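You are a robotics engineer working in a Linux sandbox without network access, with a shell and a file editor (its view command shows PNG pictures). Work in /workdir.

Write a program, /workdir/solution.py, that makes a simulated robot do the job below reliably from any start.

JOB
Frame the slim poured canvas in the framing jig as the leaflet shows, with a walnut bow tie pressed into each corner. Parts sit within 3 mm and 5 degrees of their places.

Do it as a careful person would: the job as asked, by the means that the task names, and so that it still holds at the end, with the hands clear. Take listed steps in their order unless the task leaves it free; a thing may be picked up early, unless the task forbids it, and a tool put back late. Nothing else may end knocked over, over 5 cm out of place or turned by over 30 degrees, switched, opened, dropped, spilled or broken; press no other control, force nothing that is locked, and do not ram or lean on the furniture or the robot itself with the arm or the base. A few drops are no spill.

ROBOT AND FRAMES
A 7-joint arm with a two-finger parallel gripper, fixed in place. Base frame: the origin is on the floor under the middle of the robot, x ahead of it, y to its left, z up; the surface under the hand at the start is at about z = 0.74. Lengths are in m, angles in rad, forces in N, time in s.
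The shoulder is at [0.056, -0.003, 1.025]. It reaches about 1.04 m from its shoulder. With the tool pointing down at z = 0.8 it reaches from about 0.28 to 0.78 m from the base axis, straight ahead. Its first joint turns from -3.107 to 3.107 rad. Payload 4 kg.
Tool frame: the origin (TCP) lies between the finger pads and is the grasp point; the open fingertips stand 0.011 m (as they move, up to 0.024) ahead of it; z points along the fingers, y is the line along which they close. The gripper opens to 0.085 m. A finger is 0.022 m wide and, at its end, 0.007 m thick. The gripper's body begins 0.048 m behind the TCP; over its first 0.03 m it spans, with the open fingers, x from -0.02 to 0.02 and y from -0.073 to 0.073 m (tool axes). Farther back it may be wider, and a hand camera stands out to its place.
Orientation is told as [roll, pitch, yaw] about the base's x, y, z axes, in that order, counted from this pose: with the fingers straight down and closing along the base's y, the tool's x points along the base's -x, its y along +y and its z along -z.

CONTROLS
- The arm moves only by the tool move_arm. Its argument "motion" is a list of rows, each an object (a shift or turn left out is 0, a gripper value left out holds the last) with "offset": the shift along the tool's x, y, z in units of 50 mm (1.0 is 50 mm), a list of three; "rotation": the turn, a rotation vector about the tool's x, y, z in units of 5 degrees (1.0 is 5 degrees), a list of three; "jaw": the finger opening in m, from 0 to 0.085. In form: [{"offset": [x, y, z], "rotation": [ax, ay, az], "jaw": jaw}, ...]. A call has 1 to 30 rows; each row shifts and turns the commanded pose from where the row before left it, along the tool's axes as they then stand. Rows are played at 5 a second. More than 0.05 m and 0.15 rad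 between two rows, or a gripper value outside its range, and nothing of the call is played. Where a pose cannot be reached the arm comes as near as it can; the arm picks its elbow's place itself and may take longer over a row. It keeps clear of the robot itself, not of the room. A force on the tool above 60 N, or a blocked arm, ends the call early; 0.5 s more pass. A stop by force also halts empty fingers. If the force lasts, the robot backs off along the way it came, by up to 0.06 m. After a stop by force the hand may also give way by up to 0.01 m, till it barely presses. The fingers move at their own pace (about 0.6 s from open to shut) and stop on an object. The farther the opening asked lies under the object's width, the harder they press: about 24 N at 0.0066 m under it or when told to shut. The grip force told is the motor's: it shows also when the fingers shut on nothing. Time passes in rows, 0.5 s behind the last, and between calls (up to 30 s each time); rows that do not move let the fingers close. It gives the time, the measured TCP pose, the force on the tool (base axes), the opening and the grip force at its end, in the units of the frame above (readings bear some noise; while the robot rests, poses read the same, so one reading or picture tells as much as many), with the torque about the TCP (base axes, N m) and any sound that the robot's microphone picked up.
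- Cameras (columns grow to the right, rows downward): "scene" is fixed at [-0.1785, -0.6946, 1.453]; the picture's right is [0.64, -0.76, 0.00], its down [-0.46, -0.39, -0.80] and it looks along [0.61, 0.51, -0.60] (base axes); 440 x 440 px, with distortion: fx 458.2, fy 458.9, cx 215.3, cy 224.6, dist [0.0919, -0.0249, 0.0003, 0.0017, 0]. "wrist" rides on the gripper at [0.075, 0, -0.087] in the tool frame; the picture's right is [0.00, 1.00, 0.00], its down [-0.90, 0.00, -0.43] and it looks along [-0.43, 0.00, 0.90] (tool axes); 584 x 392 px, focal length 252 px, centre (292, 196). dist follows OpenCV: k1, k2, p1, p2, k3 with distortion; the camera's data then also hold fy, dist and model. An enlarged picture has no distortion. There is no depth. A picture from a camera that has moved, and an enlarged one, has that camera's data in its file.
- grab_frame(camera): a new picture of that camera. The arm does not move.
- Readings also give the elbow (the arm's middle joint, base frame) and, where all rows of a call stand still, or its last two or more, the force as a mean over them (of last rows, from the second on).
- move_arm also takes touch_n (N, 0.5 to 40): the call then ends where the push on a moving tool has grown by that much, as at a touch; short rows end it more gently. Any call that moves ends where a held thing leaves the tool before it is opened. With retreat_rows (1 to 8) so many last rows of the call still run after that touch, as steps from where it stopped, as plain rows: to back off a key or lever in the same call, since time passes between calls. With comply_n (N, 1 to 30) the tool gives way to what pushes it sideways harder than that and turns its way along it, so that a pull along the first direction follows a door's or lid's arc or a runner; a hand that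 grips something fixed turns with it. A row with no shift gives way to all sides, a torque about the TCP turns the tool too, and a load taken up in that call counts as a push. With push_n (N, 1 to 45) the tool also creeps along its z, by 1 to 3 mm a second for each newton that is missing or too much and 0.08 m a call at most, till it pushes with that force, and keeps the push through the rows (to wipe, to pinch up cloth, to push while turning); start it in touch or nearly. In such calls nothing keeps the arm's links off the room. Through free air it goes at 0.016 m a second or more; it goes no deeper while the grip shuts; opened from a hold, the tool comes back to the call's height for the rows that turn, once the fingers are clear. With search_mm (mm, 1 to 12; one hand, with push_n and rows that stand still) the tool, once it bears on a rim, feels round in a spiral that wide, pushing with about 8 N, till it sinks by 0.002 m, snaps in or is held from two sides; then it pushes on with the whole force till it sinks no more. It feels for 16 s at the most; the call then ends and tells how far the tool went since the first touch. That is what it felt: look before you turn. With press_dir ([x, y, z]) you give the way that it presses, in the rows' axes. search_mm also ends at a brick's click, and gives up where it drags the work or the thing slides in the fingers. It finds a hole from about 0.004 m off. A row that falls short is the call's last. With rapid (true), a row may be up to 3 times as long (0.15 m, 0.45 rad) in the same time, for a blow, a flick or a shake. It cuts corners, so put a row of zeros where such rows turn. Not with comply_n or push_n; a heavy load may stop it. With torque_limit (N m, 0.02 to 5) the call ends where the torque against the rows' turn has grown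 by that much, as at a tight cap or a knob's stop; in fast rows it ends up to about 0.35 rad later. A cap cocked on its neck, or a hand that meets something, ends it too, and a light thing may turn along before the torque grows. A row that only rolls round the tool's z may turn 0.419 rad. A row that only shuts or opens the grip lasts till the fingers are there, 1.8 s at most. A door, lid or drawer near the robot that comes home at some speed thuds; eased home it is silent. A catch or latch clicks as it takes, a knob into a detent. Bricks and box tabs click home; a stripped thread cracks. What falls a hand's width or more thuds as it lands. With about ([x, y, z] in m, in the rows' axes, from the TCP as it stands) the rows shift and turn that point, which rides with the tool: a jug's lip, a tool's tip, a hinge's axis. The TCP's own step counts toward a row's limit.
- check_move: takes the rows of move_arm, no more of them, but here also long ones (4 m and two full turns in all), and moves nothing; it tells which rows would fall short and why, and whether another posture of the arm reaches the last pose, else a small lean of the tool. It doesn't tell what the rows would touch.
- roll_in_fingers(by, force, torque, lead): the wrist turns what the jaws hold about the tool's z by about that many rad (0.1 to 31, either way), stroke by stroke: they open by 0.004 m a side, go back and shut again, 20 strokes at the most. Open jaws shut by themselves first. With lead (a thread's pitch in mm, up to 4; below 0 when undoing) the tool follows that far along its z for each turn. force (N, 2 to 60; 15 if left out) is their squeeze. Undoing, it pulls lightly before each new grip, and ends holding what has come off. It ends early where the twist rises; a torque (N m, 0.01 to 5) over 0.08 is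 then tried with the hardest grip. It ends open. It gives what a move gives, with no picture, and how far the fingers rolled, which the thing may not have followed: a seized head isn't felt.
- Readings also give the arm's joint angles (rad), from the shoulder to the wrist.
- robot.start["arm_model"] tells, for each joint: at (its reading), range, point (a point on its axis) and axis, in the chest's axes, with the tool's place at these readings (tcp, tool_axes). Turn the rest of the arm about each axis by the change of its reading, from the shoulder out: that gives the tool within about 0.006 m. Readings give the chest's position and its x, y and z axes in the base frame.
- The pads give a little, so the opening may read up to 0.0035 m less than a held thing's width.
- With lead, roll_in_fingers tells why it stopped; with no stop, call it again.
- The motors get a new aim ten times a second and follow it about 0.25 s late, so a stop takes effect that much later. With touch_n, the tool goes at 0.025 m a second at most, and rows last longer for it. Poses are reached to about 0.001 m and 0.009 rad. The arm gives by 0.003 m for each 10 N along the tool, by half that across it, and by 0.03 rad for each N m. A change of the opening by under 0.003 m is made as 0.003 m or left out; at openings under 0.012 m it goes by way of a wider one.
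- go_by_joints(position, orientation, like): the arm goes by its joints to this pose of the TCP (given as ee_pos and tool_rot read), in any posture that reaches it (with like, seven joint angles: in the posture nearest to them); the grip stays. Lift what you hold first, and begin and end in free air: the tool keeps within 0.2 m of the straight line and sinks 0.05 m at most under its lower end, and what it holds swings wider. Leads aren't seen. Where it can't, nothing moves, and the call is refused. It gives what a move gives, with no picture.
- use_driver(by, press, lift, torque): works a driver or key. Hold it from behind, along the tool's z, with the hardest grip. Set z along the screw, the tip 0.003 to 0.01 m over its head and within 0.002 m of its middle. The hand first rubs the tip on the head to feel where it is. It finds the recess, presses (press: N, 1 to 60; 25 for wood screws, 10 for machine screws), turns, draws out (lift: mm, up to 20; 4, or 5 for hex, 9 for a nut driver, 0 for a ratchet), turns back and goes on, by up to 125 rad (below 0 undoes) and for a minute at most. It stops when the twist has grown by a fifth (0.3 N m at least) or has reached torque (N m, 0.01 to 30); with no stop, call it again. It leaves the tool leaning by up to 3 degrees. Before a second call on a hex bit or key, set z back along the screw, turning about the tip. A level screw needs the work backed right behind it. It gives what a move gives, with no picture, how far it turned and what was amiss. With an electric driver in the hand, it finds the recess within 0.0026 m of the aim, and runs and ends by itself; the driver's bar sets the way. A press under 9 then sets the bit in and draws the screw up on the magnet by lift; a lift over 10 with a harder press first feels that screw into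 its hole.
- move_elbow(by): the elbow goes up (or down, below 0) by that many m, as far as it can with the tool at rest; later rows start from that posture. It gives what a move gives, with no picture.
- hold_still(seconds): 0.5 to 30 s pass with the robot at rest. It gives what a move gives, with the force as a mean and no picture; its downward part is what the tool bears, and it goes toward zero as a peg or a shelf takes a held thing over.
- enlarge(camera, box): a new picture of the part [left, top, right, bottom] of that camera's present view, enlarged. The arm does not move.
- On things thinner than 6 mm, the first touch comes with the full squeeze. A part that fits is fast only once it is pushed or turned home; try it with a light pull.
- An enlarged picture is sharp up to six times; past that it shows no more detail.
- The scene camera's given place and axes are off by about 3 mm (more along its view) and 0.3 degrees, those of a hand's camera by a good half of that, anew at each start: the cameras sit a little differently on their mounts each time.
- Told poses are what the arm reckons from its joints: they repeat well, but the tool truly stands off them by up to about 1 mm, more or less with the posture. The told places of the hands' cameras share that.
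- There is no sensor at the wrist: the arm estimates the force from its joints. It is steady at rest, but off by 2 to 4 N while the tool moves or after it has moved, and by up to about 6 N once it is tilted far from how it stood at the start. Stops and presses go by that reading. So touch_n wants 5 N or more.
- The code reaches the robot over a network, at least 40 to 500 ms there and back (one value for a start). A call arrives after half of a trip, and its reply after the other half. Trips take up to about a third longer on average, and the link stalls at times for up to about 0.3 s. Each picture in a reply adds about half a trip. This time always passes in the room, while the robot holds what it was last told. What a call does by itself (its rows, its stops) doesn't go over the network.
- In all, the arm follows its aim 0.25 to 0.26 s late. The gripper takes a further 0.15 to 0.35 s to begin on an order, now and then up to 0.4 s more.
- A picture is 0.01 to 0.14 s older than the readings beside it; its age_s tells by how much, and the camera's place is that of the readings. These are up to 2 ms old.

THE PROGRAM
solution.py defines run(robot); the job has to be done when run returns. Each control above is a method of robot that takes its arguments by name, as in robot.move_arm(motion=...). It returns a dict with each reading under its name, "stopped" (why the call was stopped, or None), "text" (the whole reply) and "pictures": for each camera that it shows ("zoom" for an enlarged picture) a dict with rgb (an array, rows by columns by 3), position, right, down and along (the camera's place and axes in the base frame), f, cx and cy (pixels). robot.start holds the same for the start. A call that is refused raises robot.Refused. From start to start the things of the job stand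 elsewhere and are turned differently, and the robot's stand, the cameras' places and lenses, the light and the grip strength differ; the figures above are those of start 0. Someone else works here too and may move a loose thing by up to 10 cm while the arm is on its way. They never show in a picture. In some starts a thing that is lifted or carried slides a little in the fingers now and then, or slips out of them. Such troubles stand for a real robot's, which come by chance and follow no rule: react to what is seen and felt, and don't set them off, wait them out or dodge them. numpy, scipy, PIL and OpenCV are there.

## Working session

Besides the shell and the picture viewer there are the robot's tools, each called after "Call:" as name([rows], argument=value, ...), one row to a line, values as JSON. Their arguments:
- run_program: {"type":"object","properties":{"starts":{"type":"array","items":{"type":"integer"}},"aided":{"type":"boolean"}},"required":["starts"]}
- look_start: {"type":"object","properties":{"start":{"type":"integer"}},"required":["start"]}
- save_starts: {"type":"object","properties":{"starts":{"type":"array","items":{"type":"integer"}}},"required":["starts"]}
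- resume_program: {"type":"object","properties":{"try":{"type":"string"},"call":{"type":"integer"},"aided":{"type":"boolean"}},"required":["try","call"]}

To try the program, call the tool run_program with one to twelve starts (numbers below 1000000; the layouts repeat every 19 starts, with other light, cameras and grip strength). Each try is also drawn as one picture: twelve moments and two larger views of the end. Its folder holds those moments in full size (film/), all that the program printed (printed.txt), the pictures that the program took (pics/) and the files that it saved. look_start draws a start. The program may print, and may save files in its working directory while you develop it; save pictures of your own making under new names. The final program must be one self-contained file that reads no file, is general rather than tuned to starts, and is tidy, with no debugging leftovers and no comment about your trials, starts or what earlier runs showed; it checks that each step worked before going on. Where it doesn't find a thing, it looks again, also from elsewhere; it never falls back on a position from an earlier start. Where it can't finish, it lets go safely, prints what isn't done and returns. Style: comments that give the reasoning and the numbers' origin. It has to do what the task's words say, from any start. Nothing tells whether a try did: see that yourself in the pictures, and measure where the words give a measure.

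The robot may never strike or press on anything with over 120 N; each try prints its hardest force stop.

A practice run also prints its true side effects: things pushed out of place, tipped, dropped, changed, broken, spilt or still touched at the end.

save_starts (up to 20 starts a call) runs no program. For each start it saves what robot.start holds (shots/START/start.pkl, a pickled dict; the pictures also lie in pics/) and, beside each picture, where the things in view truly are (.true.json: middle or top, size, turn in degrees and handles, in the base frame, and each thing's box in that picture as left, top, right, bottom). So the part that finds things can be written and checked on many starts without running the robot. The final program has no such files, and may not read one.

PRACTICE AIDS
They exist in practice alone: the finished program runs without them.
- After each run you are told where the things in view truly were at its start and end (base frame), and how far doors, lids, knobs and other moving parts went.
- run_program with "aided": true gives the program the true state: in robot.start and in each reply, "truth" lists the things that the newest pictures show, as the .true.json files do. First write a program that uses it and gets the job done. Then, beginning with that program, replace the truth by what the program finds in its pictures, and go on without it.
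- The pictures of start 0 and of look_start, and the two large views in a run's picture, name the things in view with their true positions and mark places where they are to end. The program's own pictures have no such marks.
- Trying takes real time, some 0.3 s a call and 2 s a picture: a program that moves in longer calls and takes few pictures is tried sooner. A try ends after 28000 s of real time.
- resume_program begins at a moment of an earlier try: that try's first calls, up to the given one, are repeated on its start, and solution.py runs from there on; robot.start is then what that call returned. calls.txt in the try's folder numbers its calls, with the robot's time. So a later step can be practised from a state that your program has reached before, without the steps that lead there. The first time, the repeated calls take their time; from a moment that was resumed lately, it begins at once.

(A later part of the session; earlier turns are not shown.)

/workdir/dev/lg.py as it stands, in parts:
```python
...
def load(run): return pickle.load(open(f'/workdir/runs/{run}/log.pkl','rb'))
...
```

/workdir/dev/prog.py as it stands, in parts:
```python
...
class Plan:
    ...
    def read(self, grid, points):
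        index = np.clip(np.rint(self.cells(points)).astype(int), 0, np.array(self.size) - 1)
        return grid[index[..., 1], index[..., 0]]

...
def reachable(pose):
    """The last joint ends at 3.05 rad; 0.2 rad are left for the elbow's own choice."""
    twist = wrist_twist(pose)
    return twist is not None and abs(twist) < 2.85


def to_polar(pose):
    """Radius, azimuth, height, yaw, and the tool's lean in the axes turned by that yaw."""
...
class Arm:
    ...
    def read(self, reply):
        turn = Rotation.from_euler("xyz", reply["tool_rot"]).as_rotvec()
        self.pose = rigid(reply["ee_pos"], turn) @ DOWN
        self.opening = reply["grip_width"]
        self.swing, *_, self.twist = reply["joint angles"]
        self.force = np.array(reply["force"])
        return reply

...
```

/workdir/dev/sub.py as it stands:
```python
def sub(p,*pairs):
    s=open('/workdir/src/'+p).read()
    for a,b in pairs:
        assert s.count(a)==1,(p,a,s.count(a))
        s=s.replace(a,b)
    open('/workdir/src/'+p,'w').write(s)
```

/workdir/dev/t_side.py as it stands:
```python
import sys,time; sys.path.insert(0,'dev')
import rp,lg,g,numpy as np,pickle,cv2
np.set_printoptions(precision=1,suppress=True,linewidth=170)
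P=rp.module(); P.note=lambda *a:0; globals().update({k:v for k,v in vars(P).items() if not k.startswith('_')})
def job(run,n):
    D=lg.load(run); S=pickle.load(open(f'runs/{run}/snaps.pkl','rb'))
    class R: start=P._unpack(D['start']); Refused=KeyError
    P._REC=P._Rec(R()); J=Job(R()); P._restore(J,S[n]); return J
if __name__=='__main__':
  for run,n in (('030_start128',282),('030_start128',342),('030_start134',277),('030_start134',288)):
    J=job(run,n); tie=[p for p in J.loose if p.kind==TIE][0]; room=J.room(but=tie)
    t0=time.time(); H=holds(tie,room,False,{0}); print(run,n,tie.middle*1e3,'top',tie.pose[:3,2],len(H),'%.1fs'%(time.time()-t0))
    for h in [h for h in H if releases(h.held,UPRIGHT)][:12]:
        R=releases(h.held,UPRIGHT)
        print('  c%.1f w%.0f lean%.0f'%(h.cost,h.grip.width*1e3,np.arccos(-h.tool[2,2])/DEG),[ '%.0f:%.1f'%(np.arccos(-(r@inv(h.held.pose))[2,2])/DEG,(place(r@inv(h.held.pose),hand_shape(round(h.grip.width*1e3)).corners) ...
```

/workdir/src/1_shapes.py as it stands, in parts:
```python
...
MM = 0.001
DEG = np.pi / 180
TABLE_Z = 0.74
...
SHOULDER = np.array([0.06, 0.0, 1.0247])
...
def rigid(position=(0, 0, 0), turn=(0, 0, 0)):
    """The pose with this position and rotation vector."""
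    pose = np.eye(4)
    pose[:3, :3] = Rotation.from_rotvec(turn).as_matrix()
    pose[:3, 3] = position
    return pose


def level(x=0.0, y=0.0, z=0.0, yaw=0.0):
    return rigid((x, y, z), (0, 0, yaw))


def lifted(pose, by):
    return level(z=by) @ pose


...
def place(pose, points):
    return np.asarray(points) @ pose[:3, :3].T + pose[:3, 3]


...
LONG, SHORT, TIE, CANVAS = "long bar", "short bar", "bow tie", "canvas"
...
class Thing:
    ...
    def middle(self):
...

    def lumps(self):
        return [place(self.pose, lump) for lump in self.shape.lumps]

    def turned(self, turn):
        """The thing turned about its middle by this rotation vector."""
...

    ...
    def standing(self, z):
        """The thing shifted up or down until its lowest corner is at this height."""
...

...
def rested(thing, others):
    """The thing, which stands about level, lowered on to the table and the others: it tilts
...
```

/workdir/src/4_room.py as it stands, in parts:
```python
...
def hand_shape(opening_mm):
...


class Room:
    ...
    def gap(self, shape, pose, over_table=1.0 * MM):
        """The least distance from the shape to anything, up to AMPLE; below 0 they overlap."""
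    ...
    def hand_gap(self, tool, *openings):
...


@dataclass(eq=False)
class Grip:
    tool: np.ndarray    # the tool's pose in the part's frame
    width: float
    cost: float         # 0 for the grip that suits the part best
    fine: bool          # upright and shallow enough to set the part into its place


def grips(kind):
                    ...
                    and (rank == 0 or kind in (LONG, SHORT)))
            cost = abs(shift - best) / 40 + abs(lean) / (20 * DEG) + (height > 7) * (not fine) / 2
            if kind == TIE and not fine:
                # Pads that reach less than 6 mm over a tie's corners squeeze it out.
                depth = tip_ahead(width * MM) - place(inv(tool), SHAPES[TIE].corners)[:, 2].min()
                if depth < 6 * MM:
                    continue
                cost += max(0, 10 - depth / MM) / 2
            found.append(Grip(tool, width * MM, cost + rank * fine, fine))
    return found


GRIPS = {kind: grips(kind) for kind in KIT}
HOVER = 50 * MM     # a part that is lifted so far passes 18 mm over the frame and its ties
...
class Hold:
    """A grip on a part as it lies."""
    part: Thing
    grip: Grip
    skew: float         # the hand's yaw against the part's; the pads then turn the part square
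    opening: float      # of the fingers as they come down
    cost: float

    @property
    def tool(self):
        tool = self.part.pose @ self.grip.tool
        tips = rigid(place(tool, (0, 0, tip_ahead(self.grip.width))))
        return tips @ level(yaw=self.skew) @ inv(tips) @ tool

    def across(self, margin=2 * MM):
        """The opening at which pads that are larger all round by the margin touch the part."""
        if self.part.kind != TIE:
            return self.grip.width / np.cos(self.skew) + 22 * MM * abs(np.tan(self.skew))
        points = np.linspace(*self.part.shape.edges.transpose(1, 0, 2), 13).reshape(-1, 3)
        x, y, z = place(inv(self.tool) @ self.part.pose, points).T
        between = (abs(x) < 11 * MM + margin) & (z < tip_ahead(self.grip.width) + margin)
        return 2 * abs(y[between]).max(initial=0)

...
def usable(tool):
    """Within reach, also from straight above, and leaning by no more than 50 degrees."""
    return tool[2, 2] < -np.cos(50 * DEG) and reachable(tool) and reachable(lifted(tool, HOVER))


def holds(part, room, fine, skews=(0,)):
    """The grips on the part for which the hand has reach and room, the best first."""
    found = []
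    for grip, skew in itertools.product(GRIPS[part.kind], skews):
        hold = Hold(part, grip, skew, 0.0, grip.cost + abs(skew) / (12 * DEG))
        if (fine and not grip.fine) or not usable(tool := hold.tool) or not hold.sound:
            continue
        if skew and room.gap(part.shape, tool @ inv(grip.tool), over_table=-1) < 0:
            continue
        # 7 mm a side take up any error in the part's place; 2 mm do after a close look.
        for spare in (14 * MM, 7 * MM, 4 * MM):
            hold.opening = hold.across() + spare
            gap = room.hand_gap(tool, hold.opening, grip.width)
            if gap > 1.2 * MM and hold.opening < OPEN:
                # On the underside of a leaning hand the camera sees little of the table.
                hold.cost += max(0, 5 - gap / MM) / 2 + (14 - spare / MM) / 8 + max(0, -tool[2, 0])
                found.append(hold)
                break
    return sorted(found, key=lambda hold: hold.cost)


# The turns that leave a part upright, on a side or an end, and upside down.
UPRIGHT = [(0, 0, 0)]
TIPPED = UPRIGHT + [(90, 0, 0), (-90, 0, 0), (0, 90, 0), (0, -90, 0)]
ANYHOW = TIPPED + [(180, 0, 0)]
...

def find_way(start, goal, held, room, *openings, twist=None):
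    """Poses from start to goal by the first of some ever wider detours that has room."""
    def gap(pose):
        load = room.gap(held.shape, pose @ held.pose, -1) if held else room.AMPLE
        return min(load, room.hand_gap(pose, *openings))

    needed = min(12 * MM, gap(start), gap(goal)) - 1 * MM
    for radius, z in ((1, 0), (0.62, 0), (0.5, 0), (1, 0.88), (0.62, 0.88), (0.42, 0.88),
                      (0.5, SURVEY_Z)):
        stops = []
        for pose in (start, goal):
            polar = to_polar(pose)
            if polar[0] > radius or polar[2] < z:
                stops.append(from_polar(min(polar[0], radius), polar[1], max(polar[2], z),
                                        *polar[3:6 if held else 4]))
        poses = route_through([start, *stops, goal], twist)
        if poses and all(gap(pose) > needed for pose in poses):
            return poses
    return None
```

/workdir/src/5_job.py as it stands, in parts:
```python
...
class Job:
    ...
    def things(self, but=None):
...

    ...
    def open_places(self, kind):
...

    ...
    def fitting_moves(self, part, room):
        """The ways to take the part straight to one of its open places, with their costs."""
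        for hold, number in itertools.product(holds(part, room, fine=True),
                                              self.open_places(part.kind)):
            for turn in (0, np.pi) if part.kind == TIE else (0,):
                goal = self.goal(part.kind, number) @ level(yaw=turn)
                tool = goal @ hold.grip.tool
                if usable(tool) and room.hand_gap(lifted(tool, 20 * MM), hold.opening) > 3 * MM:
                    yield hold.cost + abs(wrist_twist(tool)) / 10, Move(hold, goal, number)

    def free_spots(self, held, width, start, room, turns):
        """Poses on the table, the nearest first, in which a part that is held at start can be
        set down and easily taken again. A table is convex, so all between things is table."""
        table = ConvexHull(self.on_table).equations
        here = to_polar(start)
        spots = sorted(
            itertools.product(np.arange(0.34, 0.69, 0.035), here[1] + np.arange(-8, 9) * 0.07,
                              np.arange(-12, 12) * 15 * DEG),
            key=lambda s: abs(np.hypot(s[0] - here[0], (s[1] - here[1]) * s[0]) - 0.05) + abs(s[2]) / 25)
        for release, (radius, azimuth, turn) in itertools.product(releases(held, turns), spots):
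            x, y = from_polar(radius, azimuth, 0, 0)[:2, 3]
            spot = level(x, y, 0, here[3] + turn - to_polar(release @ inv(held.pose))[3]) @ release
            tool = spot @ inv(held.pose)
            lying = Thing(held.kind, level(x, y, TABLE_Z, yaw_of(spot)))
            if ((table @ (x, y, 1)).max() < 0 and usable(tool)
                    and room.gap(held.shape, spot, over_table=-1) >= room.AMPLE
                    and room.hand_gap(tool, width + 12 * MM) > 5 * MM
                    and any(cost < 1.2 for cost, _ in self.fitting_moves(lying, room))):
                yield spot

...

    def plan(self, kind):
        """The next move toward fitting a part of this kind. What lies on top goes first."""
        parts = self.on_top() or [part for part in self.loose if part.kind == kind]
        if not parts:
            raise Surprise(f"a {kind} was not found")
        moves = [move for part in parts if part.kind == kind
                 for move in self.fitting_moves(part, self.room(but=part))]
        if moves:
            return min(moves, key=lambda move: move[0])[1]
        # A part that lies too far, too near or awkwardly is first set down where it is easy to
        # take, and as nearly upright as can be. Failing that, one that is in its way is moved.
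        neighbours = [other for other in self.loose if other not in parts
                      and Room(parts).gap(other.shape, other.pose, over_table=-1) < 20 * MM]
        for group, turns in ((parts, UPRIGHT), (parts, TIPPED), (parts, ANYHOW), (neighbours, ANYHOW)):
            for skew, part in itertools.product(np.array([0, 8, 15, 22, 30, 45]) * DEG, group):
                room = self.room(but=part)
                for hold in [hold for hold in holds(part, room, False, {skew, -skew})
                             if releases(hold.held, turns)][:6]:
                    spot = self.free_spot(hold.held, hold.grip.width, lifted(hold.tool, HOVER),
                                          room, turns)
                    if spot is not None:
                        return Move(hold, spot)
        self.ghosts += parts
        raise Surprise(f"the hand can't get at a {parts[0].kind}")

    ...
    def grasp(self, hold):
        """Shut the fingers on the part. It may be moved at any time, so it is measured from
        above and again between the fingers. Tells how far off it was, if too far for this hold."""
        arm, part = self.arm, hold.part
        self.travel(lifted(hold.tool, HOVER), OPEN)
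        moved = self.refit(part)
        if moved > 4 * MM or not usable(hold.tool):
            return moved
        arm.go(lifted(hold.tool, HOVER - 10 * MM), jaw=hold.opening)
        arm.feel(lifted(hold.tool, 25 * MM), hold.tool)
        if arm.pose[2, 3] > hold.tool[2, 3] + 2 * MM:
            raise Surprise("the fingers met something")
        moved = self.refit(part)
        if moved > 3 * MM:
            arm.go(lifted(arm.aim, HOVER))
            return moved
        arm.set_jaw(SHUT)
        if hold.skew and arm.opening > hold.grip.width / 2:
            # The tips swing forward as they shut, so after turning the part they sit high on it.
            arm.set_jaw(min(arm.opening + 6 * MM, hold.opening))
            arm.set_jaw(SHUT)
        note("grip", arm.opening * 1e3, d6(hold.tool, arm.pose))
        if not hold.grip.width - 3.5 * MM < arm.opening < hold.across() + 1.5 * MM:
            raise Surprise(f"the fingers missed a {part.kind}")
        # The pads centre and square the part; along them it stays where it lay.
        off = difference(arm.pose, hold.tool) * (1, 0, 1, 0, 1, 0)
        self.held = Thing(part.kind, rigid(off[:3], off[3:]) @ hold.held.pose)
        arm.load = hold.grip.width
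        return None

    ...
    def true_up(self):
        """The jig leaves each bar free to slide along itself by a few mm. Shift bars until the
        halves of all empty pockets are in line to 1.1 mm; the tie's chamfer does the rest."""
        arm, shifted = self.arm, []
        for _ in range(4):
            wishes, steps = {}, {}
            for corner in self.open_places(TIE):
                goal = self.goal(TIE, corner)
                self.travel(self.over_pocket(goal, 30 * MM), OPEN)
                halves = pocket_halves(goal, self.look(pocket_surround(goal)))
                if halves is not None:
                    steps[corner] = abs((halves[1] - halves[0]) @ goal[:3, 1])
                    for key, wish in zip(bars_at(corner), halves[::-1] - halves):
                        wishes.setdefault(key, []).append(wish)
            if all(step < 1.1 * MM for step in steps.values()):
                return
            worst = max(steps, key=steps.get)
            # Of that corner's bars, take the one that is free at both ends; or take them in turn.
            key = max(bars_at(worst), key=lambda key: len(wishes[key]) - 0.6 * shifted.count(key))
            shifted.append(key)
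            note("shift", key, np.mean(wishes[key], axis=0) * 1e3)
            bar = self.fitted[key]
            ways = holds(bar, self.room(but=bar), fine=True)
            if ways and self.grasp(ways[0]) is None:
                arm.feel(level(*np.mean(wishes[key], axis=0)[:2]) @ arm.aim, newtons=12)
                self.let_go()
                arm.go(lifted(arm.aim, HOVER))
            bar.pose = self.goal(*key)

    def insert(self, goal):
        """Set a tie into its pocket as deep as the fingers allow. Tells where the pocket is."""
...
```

```bash
cd /workdir && cp -r src src_v2 && python - <<'E'
exec(open('dev/sub.py').read())
s=open('src/4_room.py').read()
a=s.index('# The turns that leave a part upright'); b=s.index('def find_way')
s=s[:a]+s[b:]
open('src/4_room.py','w').write(s)
sub('1_shapes.py',('''    def lumps(self):
''','''    @property
    def tipped(self):
        """By how many quarter turns it lies off upright."""
        return round(np.arccos(np.clip(self.pose[2, 2], -1, 1)) / (np.pi / 2))

    def lumps(self):
'''))
sub('4_room.py',('''@dataclass(eq=False)
class Grip:
    tool: np.ndarray    # the tool's pose in the part's frame
    width: float
    cost: float         # 0 for the grip that suits the part best
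    fine: bool          # upright and shallow enough to set the part into its place
''','''def points_down(tool):
    """Whether the hand leans by no more than 50 degrees; beyond that its wrist meets the table."""
    return tool[2, 2] < -np.cos(50 * DEG)


def releases(held, width):
    """The ways, but for place and yaw, to set down a part that is held so; upright ones first."""
    turns, leans = [(0, 0, 0)], [0]
    if held.kind == TIE:
        turns += [(90, 0, 0), (-90, 0, 0), (0, 90, 0), (0, -90, 0), (180, 0, 0)]
        # Let go at a lean of 15 degrees or 3 mm over the table, a tie still comes to stand.
        leans += [15, -15]
    for turn, lean in itertools.product(turns, leans):
        pose = rigid(turn=np.array(turn) * DEG) @ rigid(turn=held.pose[1, :3] * lean * DEG)
        pose = Thing(held.kind, pose).standing(TABLE_Z).pose
        tool = pose @ inv(held.pose)
        fall = TABLE_Z + 1.2 * MM - place(tool, hand_shape(round(width / MM)).corners)[:, 2].min()
        if points_down(tool) and fall < 3 * MM:
            yield Thing(held.kind, lifted(pose, max(fall, 0)))


@dataclass(eq=False)
class Grip:
    kind: str
    tool: np.ndarray    # the tool's pose in the part's frame
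    width: float
    cost: float         # 0 for the grip that suits the part best
    fine: bool          # upright and shallow enough to set the part into its place

    @property
    def held(self):
        """The part as it sits in the tool frame."""
        return Thing(self.kind, inv(self.tool))

    @functools.cached_property
    def leaves(self):
        """How near to upright this grip can set the part down, in quarter turns."""
        return next((part.tipped for part in releases(self.held, self.width)), np.inf)
'''),
('Grip(tool, width * MM, cost + rank * fine, fine)','Grip(kind, tool, width * MM, cost + rank * fine, fine)'),
('''

    @property
    def held(self):
        """The part as it will sit in the tool frame."""
        return Thing(self.part.kind, inv(self.grip.tool))
''','\n'),
('''    """Within reach, also from straight above, and leaning by no more than 50 degrees."""
    return tool[2, 2] < -np.cos(50 * DEG) and reachable(tool) and reachable(lifted(tool, HOVER))
''','''    """Within reach, also from straight above."""
    return reachable(tool) and reachable(lifted(tool, HOVER))
'''),
('''def holds(part, room, fine, skews=(0,)):
    """The grips on the part for which the hand has reach and room, the best first."""
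    found = []
    for grip, skew in itertools.product(GRIPS[part.kind], skews):
        hold = Hold(part, grip, skew, 0.0, grip.cost + abs(skew) / (12 * DEG))
        if (fine and not grip.fine) or not usable(tool := hold.tool) or not hold.sound:
''','''def holds(part, room, suits=lambda grip: grip.fine, skews=(0,)):
    """The suitable grips on the part for which the hand has reach and room, the best first."""
    choice = [grip for grip in GRIPS[part.kind] if points_down(part.pose @ grip.tool) and suits(grip)]
    found = []
    for grip, skew in itertools.product(choice, skews):
        hold = Hold(part, grip, skew, 0.0, grip.cost + abs(skew) / (12 * DEG))
        if not usable(tool := hold.tool) or not hold.sound:
'''))
s=open('src/5_job.py').read()
a=s.index('    def free_spots('); b=s.index('    def plan(')
s=s[:a]+'''    def handy(self, part, room):
        """Whether one easy move takes the part to its place, or a quarter turn nearer to upright."""
        if part.tipped:
            return any(hold.cost < 4 for hold in holds(part, room, lambda g: g.leaves < part.tipped))
        return any(cost < 1.2 for cost, _ in self.fitting_moves(part, room))

    def free_spots(self, held, width, start, room):
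        """Poses on the table, the nearest first, in which a part that is held at start can be
        set down to lie handy. A table is convex, so all between things is table."""
        table = ConvexHull(self.on_table).equations
        here = to_polar(start)
        spots = sorted(
            itertools.product(np.arange(0.34, 0.69, 0.035), here[1] + np.arange(-8, 9) * 0.07,
                              np.arange(-12, 12) * 15 * DEG),
            key=lambda s: abs(np.hypot(s[0] - here[0], (s[1] - here[1]) * s[0]) - 0.05) + abs(s[2]) / 25)
        for release in releases(held, width):
            yaw = here[3] - to_polar(release.pose @ inv(held.pose))[3]
            for radius, azimuth, turn in spots:
                x, y = SHOULDER[:2] + radius * np.array([np.cos(azimuth), np.sin(azimuth)])
                spot = level(x, y, 0, yaw + turn) @ release.pose
                tool = spot @ inv(held.pose)
                if ((table @ (x, y, 1)).max() < 0 and usable(tool)
                        and room.gap(held.shape, spot, over_table=-1) >= room.AMPLE
                        and room.hand_gap(tool, width + 12 * MM) > 5 * MM
                        and self.handy(rested(Thing(held.kind, spot), [self.jig]), room)):
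                    yield spot

    def free_spot(self, held, width, start, room):
        for spot in itertools.islice(self.free_spots(held, width, start, room), 10):
            if find_way(start, lifted(spot @ inv(held.pose), HOVER), held, room, width):
                return spot
        return None

'''+s[b:]
open('src/5_job.py','w').write(s)
sub('5_job.py',('holds(part, room, fine=True),\n                                              self.open_places(part.kind)):','holds(part, room), self.open_places(part.kind)):'),
('holds(bar, self.room(but=bar), fine=True)','holds(bar, self.room(but=bar))'),
('@ hold.held.pose)','@ hold.grip.held.pose)'),
('''        for group, turns in ((parts, UPRIGHT), (parts, TIPPED), (parts, ANYHOW), (neighbours, ANYHOW)):
            for skew, part in itertools.product(np.array([0, 8, 15, 22, 30, 45]) * DEG, group):
                room = self.room(but=part)
                for hold in [hold for hold in holds(part, room, False, {skew, -skew})
                             if releases(hold.held, turns)][:6]:
                    spot = self.free_spot(hold.held, hold.grip.width, lifted(hold.tool, HOVER),
                                          room, turns)
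''','''        for group in (parts, neighbours):
            for skew, part in itertools.product(np.array([0, 8, 15, 22, 30, 45]) * DEG, group):
                room = self.room(but=part)
                ways = holds(part, room, lambda grip: grip.leaves < 3, {skew, -skew})
                for hold in sorted(ways, key=lambda hold: hold.cost + 5 * hold.grip.leaves)[:4]:
                    spot = self.free_spot(hold.grip.held, hold.grip.width,
                                          lifted(hold.tool, HOVER), room)
'''))
E
python dev/build.py; cat > dev/t_side2.py <<'E'
import sys; sys.path.insert(0,'dev')
from t_side import *
rng=np.random.default_rng(int(sys.argv[1]))
run,n=(('030_start128',342),('030_start134',288),('030_start22',202),('030_start151',250))[int(sys.argv[1])%4]
S=pickle.load(open(f'runs/{run}/snaps.pkl','rb')); n=min((k for k in S if S[k]['tag']=='plan' and any(t[0]==TIE for t in S[k]['loose'])),key=lambda k:abs(k-n))
for trial in range(int(sys.argv[2])):
    J=job(run,n); J.loose=[p for p in J.loose if p.kind!=TIE]
    turn=[(90,0,0),(-90,0,0),(0,90,0),(180,0,0),(0,0,0)][trial%5]
    while True:
        xy=(rng.uniform(.32,.76),rng.uniform(-.55,.35)) if trial%2 else J.jig.middle[:2]+rng.uniform(-1,1,2)*(.11,.17)
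        t=Thing(TIE,level(*xy,TABLE_Z,rng.uniform(0,6.28))).turned(np.zeros(3)); t=Thing(TIE,t.pose@rigid(turn=np.array(turn)*DEG)); t=rested(t,J.things())
        if abs(t.pose[2,:3]).max()>.9 and t.middle[2]<.785 and J.room().gap(t.shape,t.pose,-1)>-.001: break
    J.loose.append(t); out=['%s %s'%(turn,(t.middle*1e3).round())]; t0=time.time()
    for step in range(6):
        try: m=J.plan(TIE)
        except Surprise as e: out.append('FAIL '+str(e)); break
        h=m.hold; out.append('[t%d w%.0f lean%.0f sk%.0f c%.1f]'%(h.part.tipped,h.grip.width*1e3,np.arccos(min(1,-h.tool[2,2]))/DEG,h.skew/DEG,h.cost))
        if m.number is not None: break
        J.loose.remove(h.part); J.loose.append(rested(Thing(h.part.kind,m.goal),J.things()))
    print(*out,'%.1fs'%(time.time()-t0),flush=True)
E
(OMP_NUM_THREADS=1 timeout 500 python dev/t_side2.py 0 20 > /tmp/a0 2>&1 & OMP_NUM_THREADS=1 timeout 500 python dev/t_side2.py 1 20 > /tmp/a1 2>&1; wait); cat /tmp/a0 /tmp/a1
```

```text
(90, 0, 0) [577. -16. 776.] [t1 w20 lean0 sk0 c1.9] [t1 w20 lean46 sk0 c2.7] [t0 w20 lean0 sk0 c0.0] 4.9s
(-90, 0, 0) [331. 188. 746.] [t1 w20 lean46 sk0 c3.4] [t0 w20 lean0 sk0 c0.0] 1.0s
(0, 90, 0) [562. 145. 768.] FAIL the hand can't get at a bow tie 11.6s
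(180, 0, 0) [ 697. -520.  747.] [t2 w12 lean46 sk0 c2.7] [t1 w12 lean30 sk0 c1.6] [t0 w20 lean0 sk0 c0.8] 2.2s
(0, 0, 0) [474. 192. 759.] [t0 w20 lean38 sk0 c5.4] [t0 w20 lean0 sk0 c0.0] 4.1s
(90, 0, 0) [ 453. -176.  746.] [t1 w20 lean46 sk0 c2.7] [t0 w20 lean0 sk0 c0.0] 0.7s
(-90, 0, 0) [468. 123. 758.] [t1 w14 lean15 sk-45 c8.6] [t1 w20 lean38 sk0 c2.9] [t0 w20 lean0 sk0 c0.0] 42.0s
(0, 90, 0) [ 598. -205.  750.] [t1 w12 lean0 sk0 c0.0] [t1 w12 lean30 sk0 c1.5] [t0 w20 lean0 sk0 c0.0] 2.6s
(180, 0, 0) [651. 132. 747.] [t2 w20 lean0 sk0 c1.7] [t2 w12 lean30 sk0 c1.6] [t1 w12 lean30 sk0 c1.5] [t0 w20 lean0 sk0 c0.0] 8.3s
(0, 0, 0) [ 623. -200.  747.] [t0 w20 lean0 sk0 c0.0] 0.0s
(90, 0, 0) [600.  80. 776.] [t1 w20 lean30 sk0 c5.2] [t0 w20 lean0 sk0 c0.0] 2.0s
(-90, 0, 0) [537. 257. 746.] [t1 w20 lean38 sk0 c2.9] [t0 w20 lean0 sk0 c0.0] 1.4s
(0, 90, 0) [511.  99. 780.] [t1 w12 lean30 sk0 c2.0] [t0 w20 lean0 sk0 c0.0] 2.5s
(180, 0, 0) [ 581. -246.  747.] [t2 w20 lean30 sk0 c2.8] [t1 w20 lean46 sk0 c2.7] [t0 w20 lean0 sk0 c0.0] 1.2s
(0, 0, 0) [454. 182. 747.] [t0 w20 lean0 sk-8 c2.7] [t0 w20 lean0 sk0 c0.0] 7.4s
(90, 0, 0) [428. 232. 746.] [t1 w20 lean38 sk0 c2.9] [t0 w20 lean0 sk0 c0.0] 1.0s
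(-90, 0, 0) [520. -28. 776.] [t1 w14 lean0 sk0 c1.7] [t1 w20 lean30 sk0 c2.9] [t0 w20 lean0 sk0 c0.0] 5.4s
(0, 90, 0) [ 572. -287.  750.] [t1 w12 lean30 sk0 c1.5] [t0 w20 lean0 sk0 c0.0] 1.0s
(180, 0, 0) [532. 223. 747.] [t2 w20 lean46 sk0 c3.7] [t1 w20 lean46 sk0 c2.7] [t0 w20 lean0 sk0 c0.0] 4.7s
(0, 0, 0) [507.   8. 777.] [t0 w20 lean0 sk0 c0.0] 0.0s
(90, 0, 0) [647. 112. 746.] [t1 w14 lean0 sk0 c1.2] [t1 w20 lean38 sk0 c2.9] [t0 w20 lean0 sk0 c0.0] 4.7s
(-90, 0, 0) [ 686. -188.  746.] [t1 w14 lean0 sk0 c0.0] [t1 w20 lean30 sk0 c2.9] [t0 w20 lean0 sk0 c0.0] 1.2s
(0, 90, 0) [434. 255. 750.] [t1 w12 lean0 sk0 c0.0] [t1 w12 lean30 sk0 c1.5] [t0 w20 lean0 sk0 c0.0] 5.7s
(180, 0, 0) [465. 160. 759.] [t2 w20 lean0 sk0 c1.3] [t2 w12 lean30 sk0 c1.6] [t1 w12 lean30 sk0 c1.5] [t0 w20 lean0 sk0 c0.0] 8.4s
(0, 0, 0) [535.  46. 759.] FAIL the hand can't get at a bow tie 9.2s
(90, 0, 0) [ 403. -314.  746.] [t1 w14 lean0 sk0 c0.0] [t1 w20 lean46 sk0 c3.4] [t0 w20 lean0 sk0 c0.0] 1.4s
(-90, 0, 0) [498. 172. 776.] [t1 w20 lean30 sk0 c4.8] [t0 w20 lean0 sk0 c0.0] 2.5s
(0, 90, 0) [736. 101. 750.] [t1 w12 lean15 sk0 c0.9] [t1 w12 lean30 sk0 c1.5] [t0 w20 lean0 sk0 c0.0] 4.5s
(180, 0, 0) [549.  40. 759.] FAIL the hand can't get at a bow tie 9.0s
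(0, 0, 0) [662.   2. 747.] [t0 w20 lean0 sk0 c0.0] 0.0s
(90, 0, 0) [446. 187. 746.] [t1 w14 lean0 sk0 c0.2] [t1 w20 lean46 sk0 c2.7] [t0 w20 lean0 sk0 c0.0] 5.0s
(-90, 0, 0) [353.  31. 746.] [t1 w20 lean30 sk0 c3.4] [t0 w20 lean0 sk0 c0.0] 0.6s
(0, 90, 0) [569.  83. 780.] [t1 w12 lean30 sk0 c2.0] [t0 w20 lean0 sk0 c0.0] 2.7s
(180, 0, 0) [544. -90. 747.] [t2 w12 lean30 sk0 c1.6] [t1 w12 lean30 sk0 c1.5] [t0 w20 lean0 sk0 c0.0] 3.0s
(0, 0, 0) [477.  28. 759.] [t0 w20 lean22 sk0 c0.0] 0.0s
(90, 0, 0) [700. 246. 746.] [t1 w14 lean0 sk0 c0.0] [t1 w20 lean30 sk0 c2.9] [t0 w20 lean0 sk0 c0.0] 1.7s
(-90, 0, 0) [501.  -2. 746.] [t1 w20 lean46 sk0 c3.6] [t0 w20 lean0 sk0 c0.0] 2.4s
(0, 90, 0) [417.  19. 750.] [t1 w12 lean30 sk0 c1.5] [t0 w20 lean0 sk0 c0.0] 1.4s
(180, 0, 0) [647.  51. 747.] [t2 w12 lean0 sk0 c0.1] [t2 w20 lean30 sk0 c2.8] [t1 w20 lean46 sk0 c2.7] [t0 w20 lean0 sk0 c0.0] 4.1s
(0, 0, 0) [ 714. -170.  747.] [t0 w20 lean0 sk0 c0.0] 0.0s
```

```bash
cd /workdir && awk '$1>100' runs/030_start121/notes.txt | grep -v -E "held|laid|settled|in jig| grip | look " | cut -c1-150 | head -120
```

```text
128 MOVE bow tie 2 [671.55 -78.00 747.00] -> [589.82 -178.80] skew 0.00 lean 0.00 cost 0.00
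130  halves 0.72 [-0.34 0.15] 0.73 [-0.47 -1.05]
132  halves 0.68 [0.41 -0.38] 0.68 [0.31 0.23]
134  halves 0.68 [0.81 -0.72] 0.68 [-1.09 -0.14]
136  halves 0.71 [-0.64 -0.24] 0.76 [-0.74 0.41]
136 shift ('short bar', 0) [0.22 0.55 -0.00]
147  halves 0.70 [-0.04 -0.20] 0.75 [-0.24 -1.27]
149  halves 0.68 [0.33 -0.16] 0.68 [0.01 0.41]
151  halves 0.68 [0.55 -0.83] 0.69 [-1.25 -0.24]
153  halves 0.73 [-0.76 -0.57] 0.75 [-0.87 0.15]
162  halves 0.68 [1.18 0.28] 0.69 [-0.62 0.87]
167   peck 0.20 [0.18 0.15] -0.74 [-0.70 -1.70 0.60]
173   peck 0.90 [0.11 0.22] -1.25 [-4.50 -0.30 9.00]
179   peck -0.50 [-0.10 -0.77] -1.65 [-3.40 -1.00 8.30]
182  halves 0.68 [0.86 0.19] 0.71 [-0.80 0.58]
187   peck 0.20 [-0.03 -0.19] -0.16 [-0.30 -0.80 -0.60]
193   peck 1.60 [0.05 1.72] -0.36 [0.60 -1.80 1.30]
199   peck -1.20 [0.61 -1.82] -1.76 [-0.60 -1.40 -0.30]
202  halves 0.68 [0.94 0.07] 0.67 [0.74 0.26]
204   peck 0.50 [0.21 -0.68] 0.79 [-0.20 -2.00 -0.50]
210   peck -0.20 [0.11 -1.15] 0.51 [-1.20 -0.70 0.30]
216   peck 2.20 [0.05 1.46] 0.71 [0.00 -1.10 0.20]
219  halves 0.70 [0.91 0.02] 0.77 [0.01 -0.00]
223   peck 0.20 [0.53 -0.38] 0.75 [-0.40 -1.50 -0.20]
227   peck -1.80 [0.18 -2.15] -3.15 [-1.40 -1.00 5.90]
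233   peck 1.20 [-0.46 0.27] 0.86 [-0.60 -1.20 0.00]
234 SURPRISE a bow tie does not go into its pocket
237 down [0.68 -1.93 -0.19]
259 survey 21082 c[0.739 0.221] b[ 0.606 -0.395] b[ 0.414 -0.157] b[ 0.683 -0.204] b[ 0.618 -0.331]
265 MOVE bow tie 2 [414.14 -157.37 747.00] -> [589.82 -178.80] skew 0.00 lean 0.00 cost 0.00
267  halves 0.68 [-0.15 -0.03] 0.68 [-0.43 -0.94]
269  halves 0.70 [-0.12 0.07] 0.71 [-0.31 0.28]
271  halves 0.71 [-0.69 -0.02] 0.74 [-1.34 0.00]
273  halves 0.82 [0.12 0.66] 0.79 [-1.12 0.83]
282  halves 0.68 [0.77 0.27] 0.75 [0.23 0.12]
287   peck 0.20 [0.70 -0.18] -0.32 [-1.70 -1.40 -0.70]
293   peck 0.90 [0.85 0.95] -0.52 [-0.60 -1.20 0.50]
297   peck -0.50 [-0.42 -0.88] -6.32 [-0.50 -1.90 -0.20]
301   press 25 -0.82 [-7.50 0.70 20.50]
304 MOVE bow tie 0 [682.78 -203.64 747.00] -> [589.61 19.20] skew 0.00 lean 0.00 cost 0.00
306  halves 0.70 [-0.13 -0.02] 0.70 [-0.40 -1.05]
308  halves 0.68 [0.26 -0.10] 0.68 [0.15 0.29]
310  halves 0.77 [-0.10 -0.97] 0.78 [-1.28 0.14]
310 shift ('long bar', 1) [0.20 -0.91 -0.00]
321  halves 0.76 [0.00 -0.37] 0.75 [-0.23 -1.21]
323  halves 0.70 [0.67 -0.29] 0.72 [-0.09 -1.03]
325  halves 0.68 [0.68 0.04] 0.68 [0.39 -0.05]
334  halves 0.68 [0.53 1.21] 0.68 [0.26 0.37]
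339   peck 0.20 [-0.35 0.15] 0.03 [0.30 -2.00 -0.10]
343   peck 0.90 [-0.49 1.00] -0.47 [-1.30 -2.30 0.30]
346   peck -0.50 [0.29 -1.05] -0.77 [0.80 -1.60 -0.30]
349  halves 0.70 [0.75 1.31] 0.72 [0.28 0.26]
353   peck 0.20 [-0.21 0.17] -0.28 [-1.00 -2.00 -0.40]
357   peck 1.60 [-0.60 1.73] -0.48 [-0.20 -1.60 0.50]
363   peck -1.20 [-0.28 -0.69] -6.28 [0.70 -2.30 2.40]
367   press 25 -1.22 [-6.90 -2.10 22.40]
370 MOVE bow tie 1 [617.53 -331.50 747.00] -> [497.61 19.10] skew 0.00 lean 0.00 cost 0.00
372  halves 0.71 [0.72 -0.70] 0.70 [-0.16 -1.15]
374  halves 0.68 [0.42 -0.17] 0.68 [0.12 -0.26]
383  halves 0.72 [0.59 1.19] 0.68 [-0.26 0.58]
388   peck 0.20 [0.52 0.69] -0.67 [0.10 -1.80 -0.90]
392   peck 0.90 [0.31 0.90] -0.87 [-0.80 -3.20 0.00]
396   peck -0.50 [0.31 -0.51] -1.57 [-1.40 -2.50 8.60]
399  halves 0.68 [0.35 1.14] 0.68 [-0.46 0.52]
404   peck 0.20 [0.18 -0.43] -6.70 [-0.80 -0.40 0.40]
408   press 25 -0.52 [-1.00 -0.80 0.90]
411 MOVE bow tie 3 [606.35 -395.33 747.00] -> [497.82 -178.90] skew 0.00 lean 0.00 cost 0.00
413  halves 0.70 [0.62 -0.58] 0.71 [-0.22 -0.11]
422  halves 0.70 [0.00 -0.40] 0.69 [-0.79 0.04]
427   peck 0.20 [0.14 -0.41] -6.59 [0.30 -2.90 0.30]
431   press 25 -0.52 [-0.70 -2.10 1.50]
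434 MOVE canvas 0 [739.09 220.91 750.00] -> [543.71 -79.85] skew 0.00 lean 0.00 cost 0.00
```

```bash
cd /workdir && ls && wc -l src/*.py && cat dev/build.py && cat dev/tail.py
```

```text
dev
m1.png
m2.png
m3.png
m4.png
mont.py
pics
runs
shots
solution.py
src
src_v1
src_v2
start0
  328 src/1_shapes.py
  487 src/2_vision.py
  167 src/3_arm.py
  201 src/4_room.py
  613 src/5_job.py
 1796 total
import glob,sys
s=''.join(open(f).read() for f in sorted(glob.glob('/workdir/src/[0-9]_*.py')))
open('/workdir/dev/prog.py','w').write(s)
if 'final' in sys.argv: open('/workdir/solution.py','w').write(s)
elif 'dev' in sys.argv: open('/workdir/solution.py','w').write(s+'\n\n'+open('/workdir/dev/tail.py').read().replace('#ARGS','ARGS=%r'%(['']+sys.argv[2:]))+(open('/workdir/dev/exp.py').read() if 'exp' in sys.argv else ''))
# ---- development only: record calls and state snapshots; replay or resume ----
#ARGS
import pickle as _pk, time as _time, traceback as _tb, os as _os
_lines=[]; _snaps={}
def _fmt(a):
    if isinstance(a,np.ndarray): return '['+' '.join('%.2f'%v for v in a.ravel())+']'
    if isinstance(a,(float,np.floating)): return '%.2f'%a
    return str(a)[:110]
def note(*a): _lines.append('%d '%(len(_REC.log)+_REC.base)+' '.join(map(_fmt,a)))
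def _pack(r):
    r=dict(r)
    if r.get('pictures'): r['pictures']={k:{**p,'rgb':cv2.imencode('.png',np.asarray(p['rgb']))[1]} for k,p in r['pictures'].items()}
    return r
def _unpack(r):
    r=dict(r)
    if r.get('pictures'): r['pictures']={k:{**p,'rgb':cv2.imdecode(p['rgb'],1)} for k,p in r['pictures'].items()}
    return r
class _Rec:
    def __init__(s,robot,old=None,upto=0):
        s.r=robot; s.log=[]; s.old=old; s.upto=upto; s.base=0
        s.start=_unpack(old['start']) if old else robot.start
        s.Refused=robot.Refused if robot else KeyError
    def __getattr__(s,name):
        def call(**k):
            n=len(s.log)
            if n<s.upto:
                assert s.old['log'][n][0]==name,(n,name,s.old['log'][n][0])
                s.log.append(s.old['log'][n]); return _unpack(s.old['log'][n][2])
            if s.r is None: raise SystemExit
            r=getattr(s.r,name)(**k); s.log.append((name,k,_pack(r))); return r
        return call
def _snap(J,tag):
    t=lambda x:x and (x.kind,x.pose.copy())
    _snaps.setdefault(len(_REC.log)+_REC.base,dict(tag=tag,camera=(J.camera.mount,J.camera.error.copy(),J.camera.grey),jig=t(J.jig),leaflet=t(J.leaflet),held=t(J.held),
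        loose=[t(x) for x in J.loose],fitted={k:t(x) for k,x in J.fitted.items()},clutter=J.clutter.astype('f4'),on_table=list(J.on_table),
        arm=dict(aim=J.arm.aim,pose=J.arm.pose,jaw=J.arm.jaw,opening=J.arm.opening,twist=J.arm.twist,swing=J.arm.swing,load=J.arm.load)))
def _restore(J,s):
    t=lambda x:x and Thing(*x)
    J.camera=Camera(*s['camera']); J.jig,J.leaflet,J.held=t(s['jig']),t(s['leaflet']),t(s['held']); J.loose=[t(x) for x in s['loose']]
    J.fitted={(k[0],min(range(KIT[k[0]]),key=lambda n:norm(J.goal(k[0],n)[:2,3]-x[1][:2,3]))):t(x) for k,x in s['fitted'].items()}; J.sweeps=1; J.clutter=s['clutter']; J.on_table=list(s['on_table']); J.arm.__dict__.update(s['arm']); J.sure=s['tag']!='survey'
def _wrap(name):
    f=getattr(Job,name)
    def w(J,*a,**k): _snap(J,name); return f(J,*a,**k)
    setattr(Job,name,w)
_wrap('survey'); _wrap('plan')
def _main(J): J.run()
def run(robot,old=None,upto=0):
    global _REC
    snap=None
    if old is None and 'snap' in ARGS:
        A=[a for a in ARGS[ARGS.index('snap')+1:] if a!='exp']
        snap=min(zip(A[::2],map(int,A[1::2])),key=lambda a:norm(_pk.load(open(f'/workdir/runs/{a[0]}/snaps.pkl','rb'))[a[1]]['arm']['pose'][:3,3]-robot.start['ee_pos']))
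        old=_pk.load(open(f'/workdir/runs/{snap[0]}/log.pkl','rb'))
    elif old is not None: snap=old.get('snap')
    _REC=_Rec(robot,old,upto); t=_time.process_time()
    try:
        J=Job(_REC)
        if snap: _restore(J,_pk.load(open(f'/workdir/runs/{snap[0]}/snaps.pkl','rb'))[snap[1]]); _REC.base=snap[1]
        _main(J)
    except SystemExit: pass
    except BaseException: _lines.append(_tb.format_exc()); print(_tb.format_exc()[-700:])
    if robot:
        _pk.dump({'start':_pack(_REC.start),'log':_REC.log,'snap':snap},open('log.pkl','wb')); _pk.dump(_snaps,open('snaps.pkl','wb'))
        open('notes.txt','w').write('\n'.join(_lines)+'\n')
        print('calls',len(_REC.log),'cpu',round(_time.process_time()-t),'surprises',sum('SURPRISE' in l for l in _lines))
```

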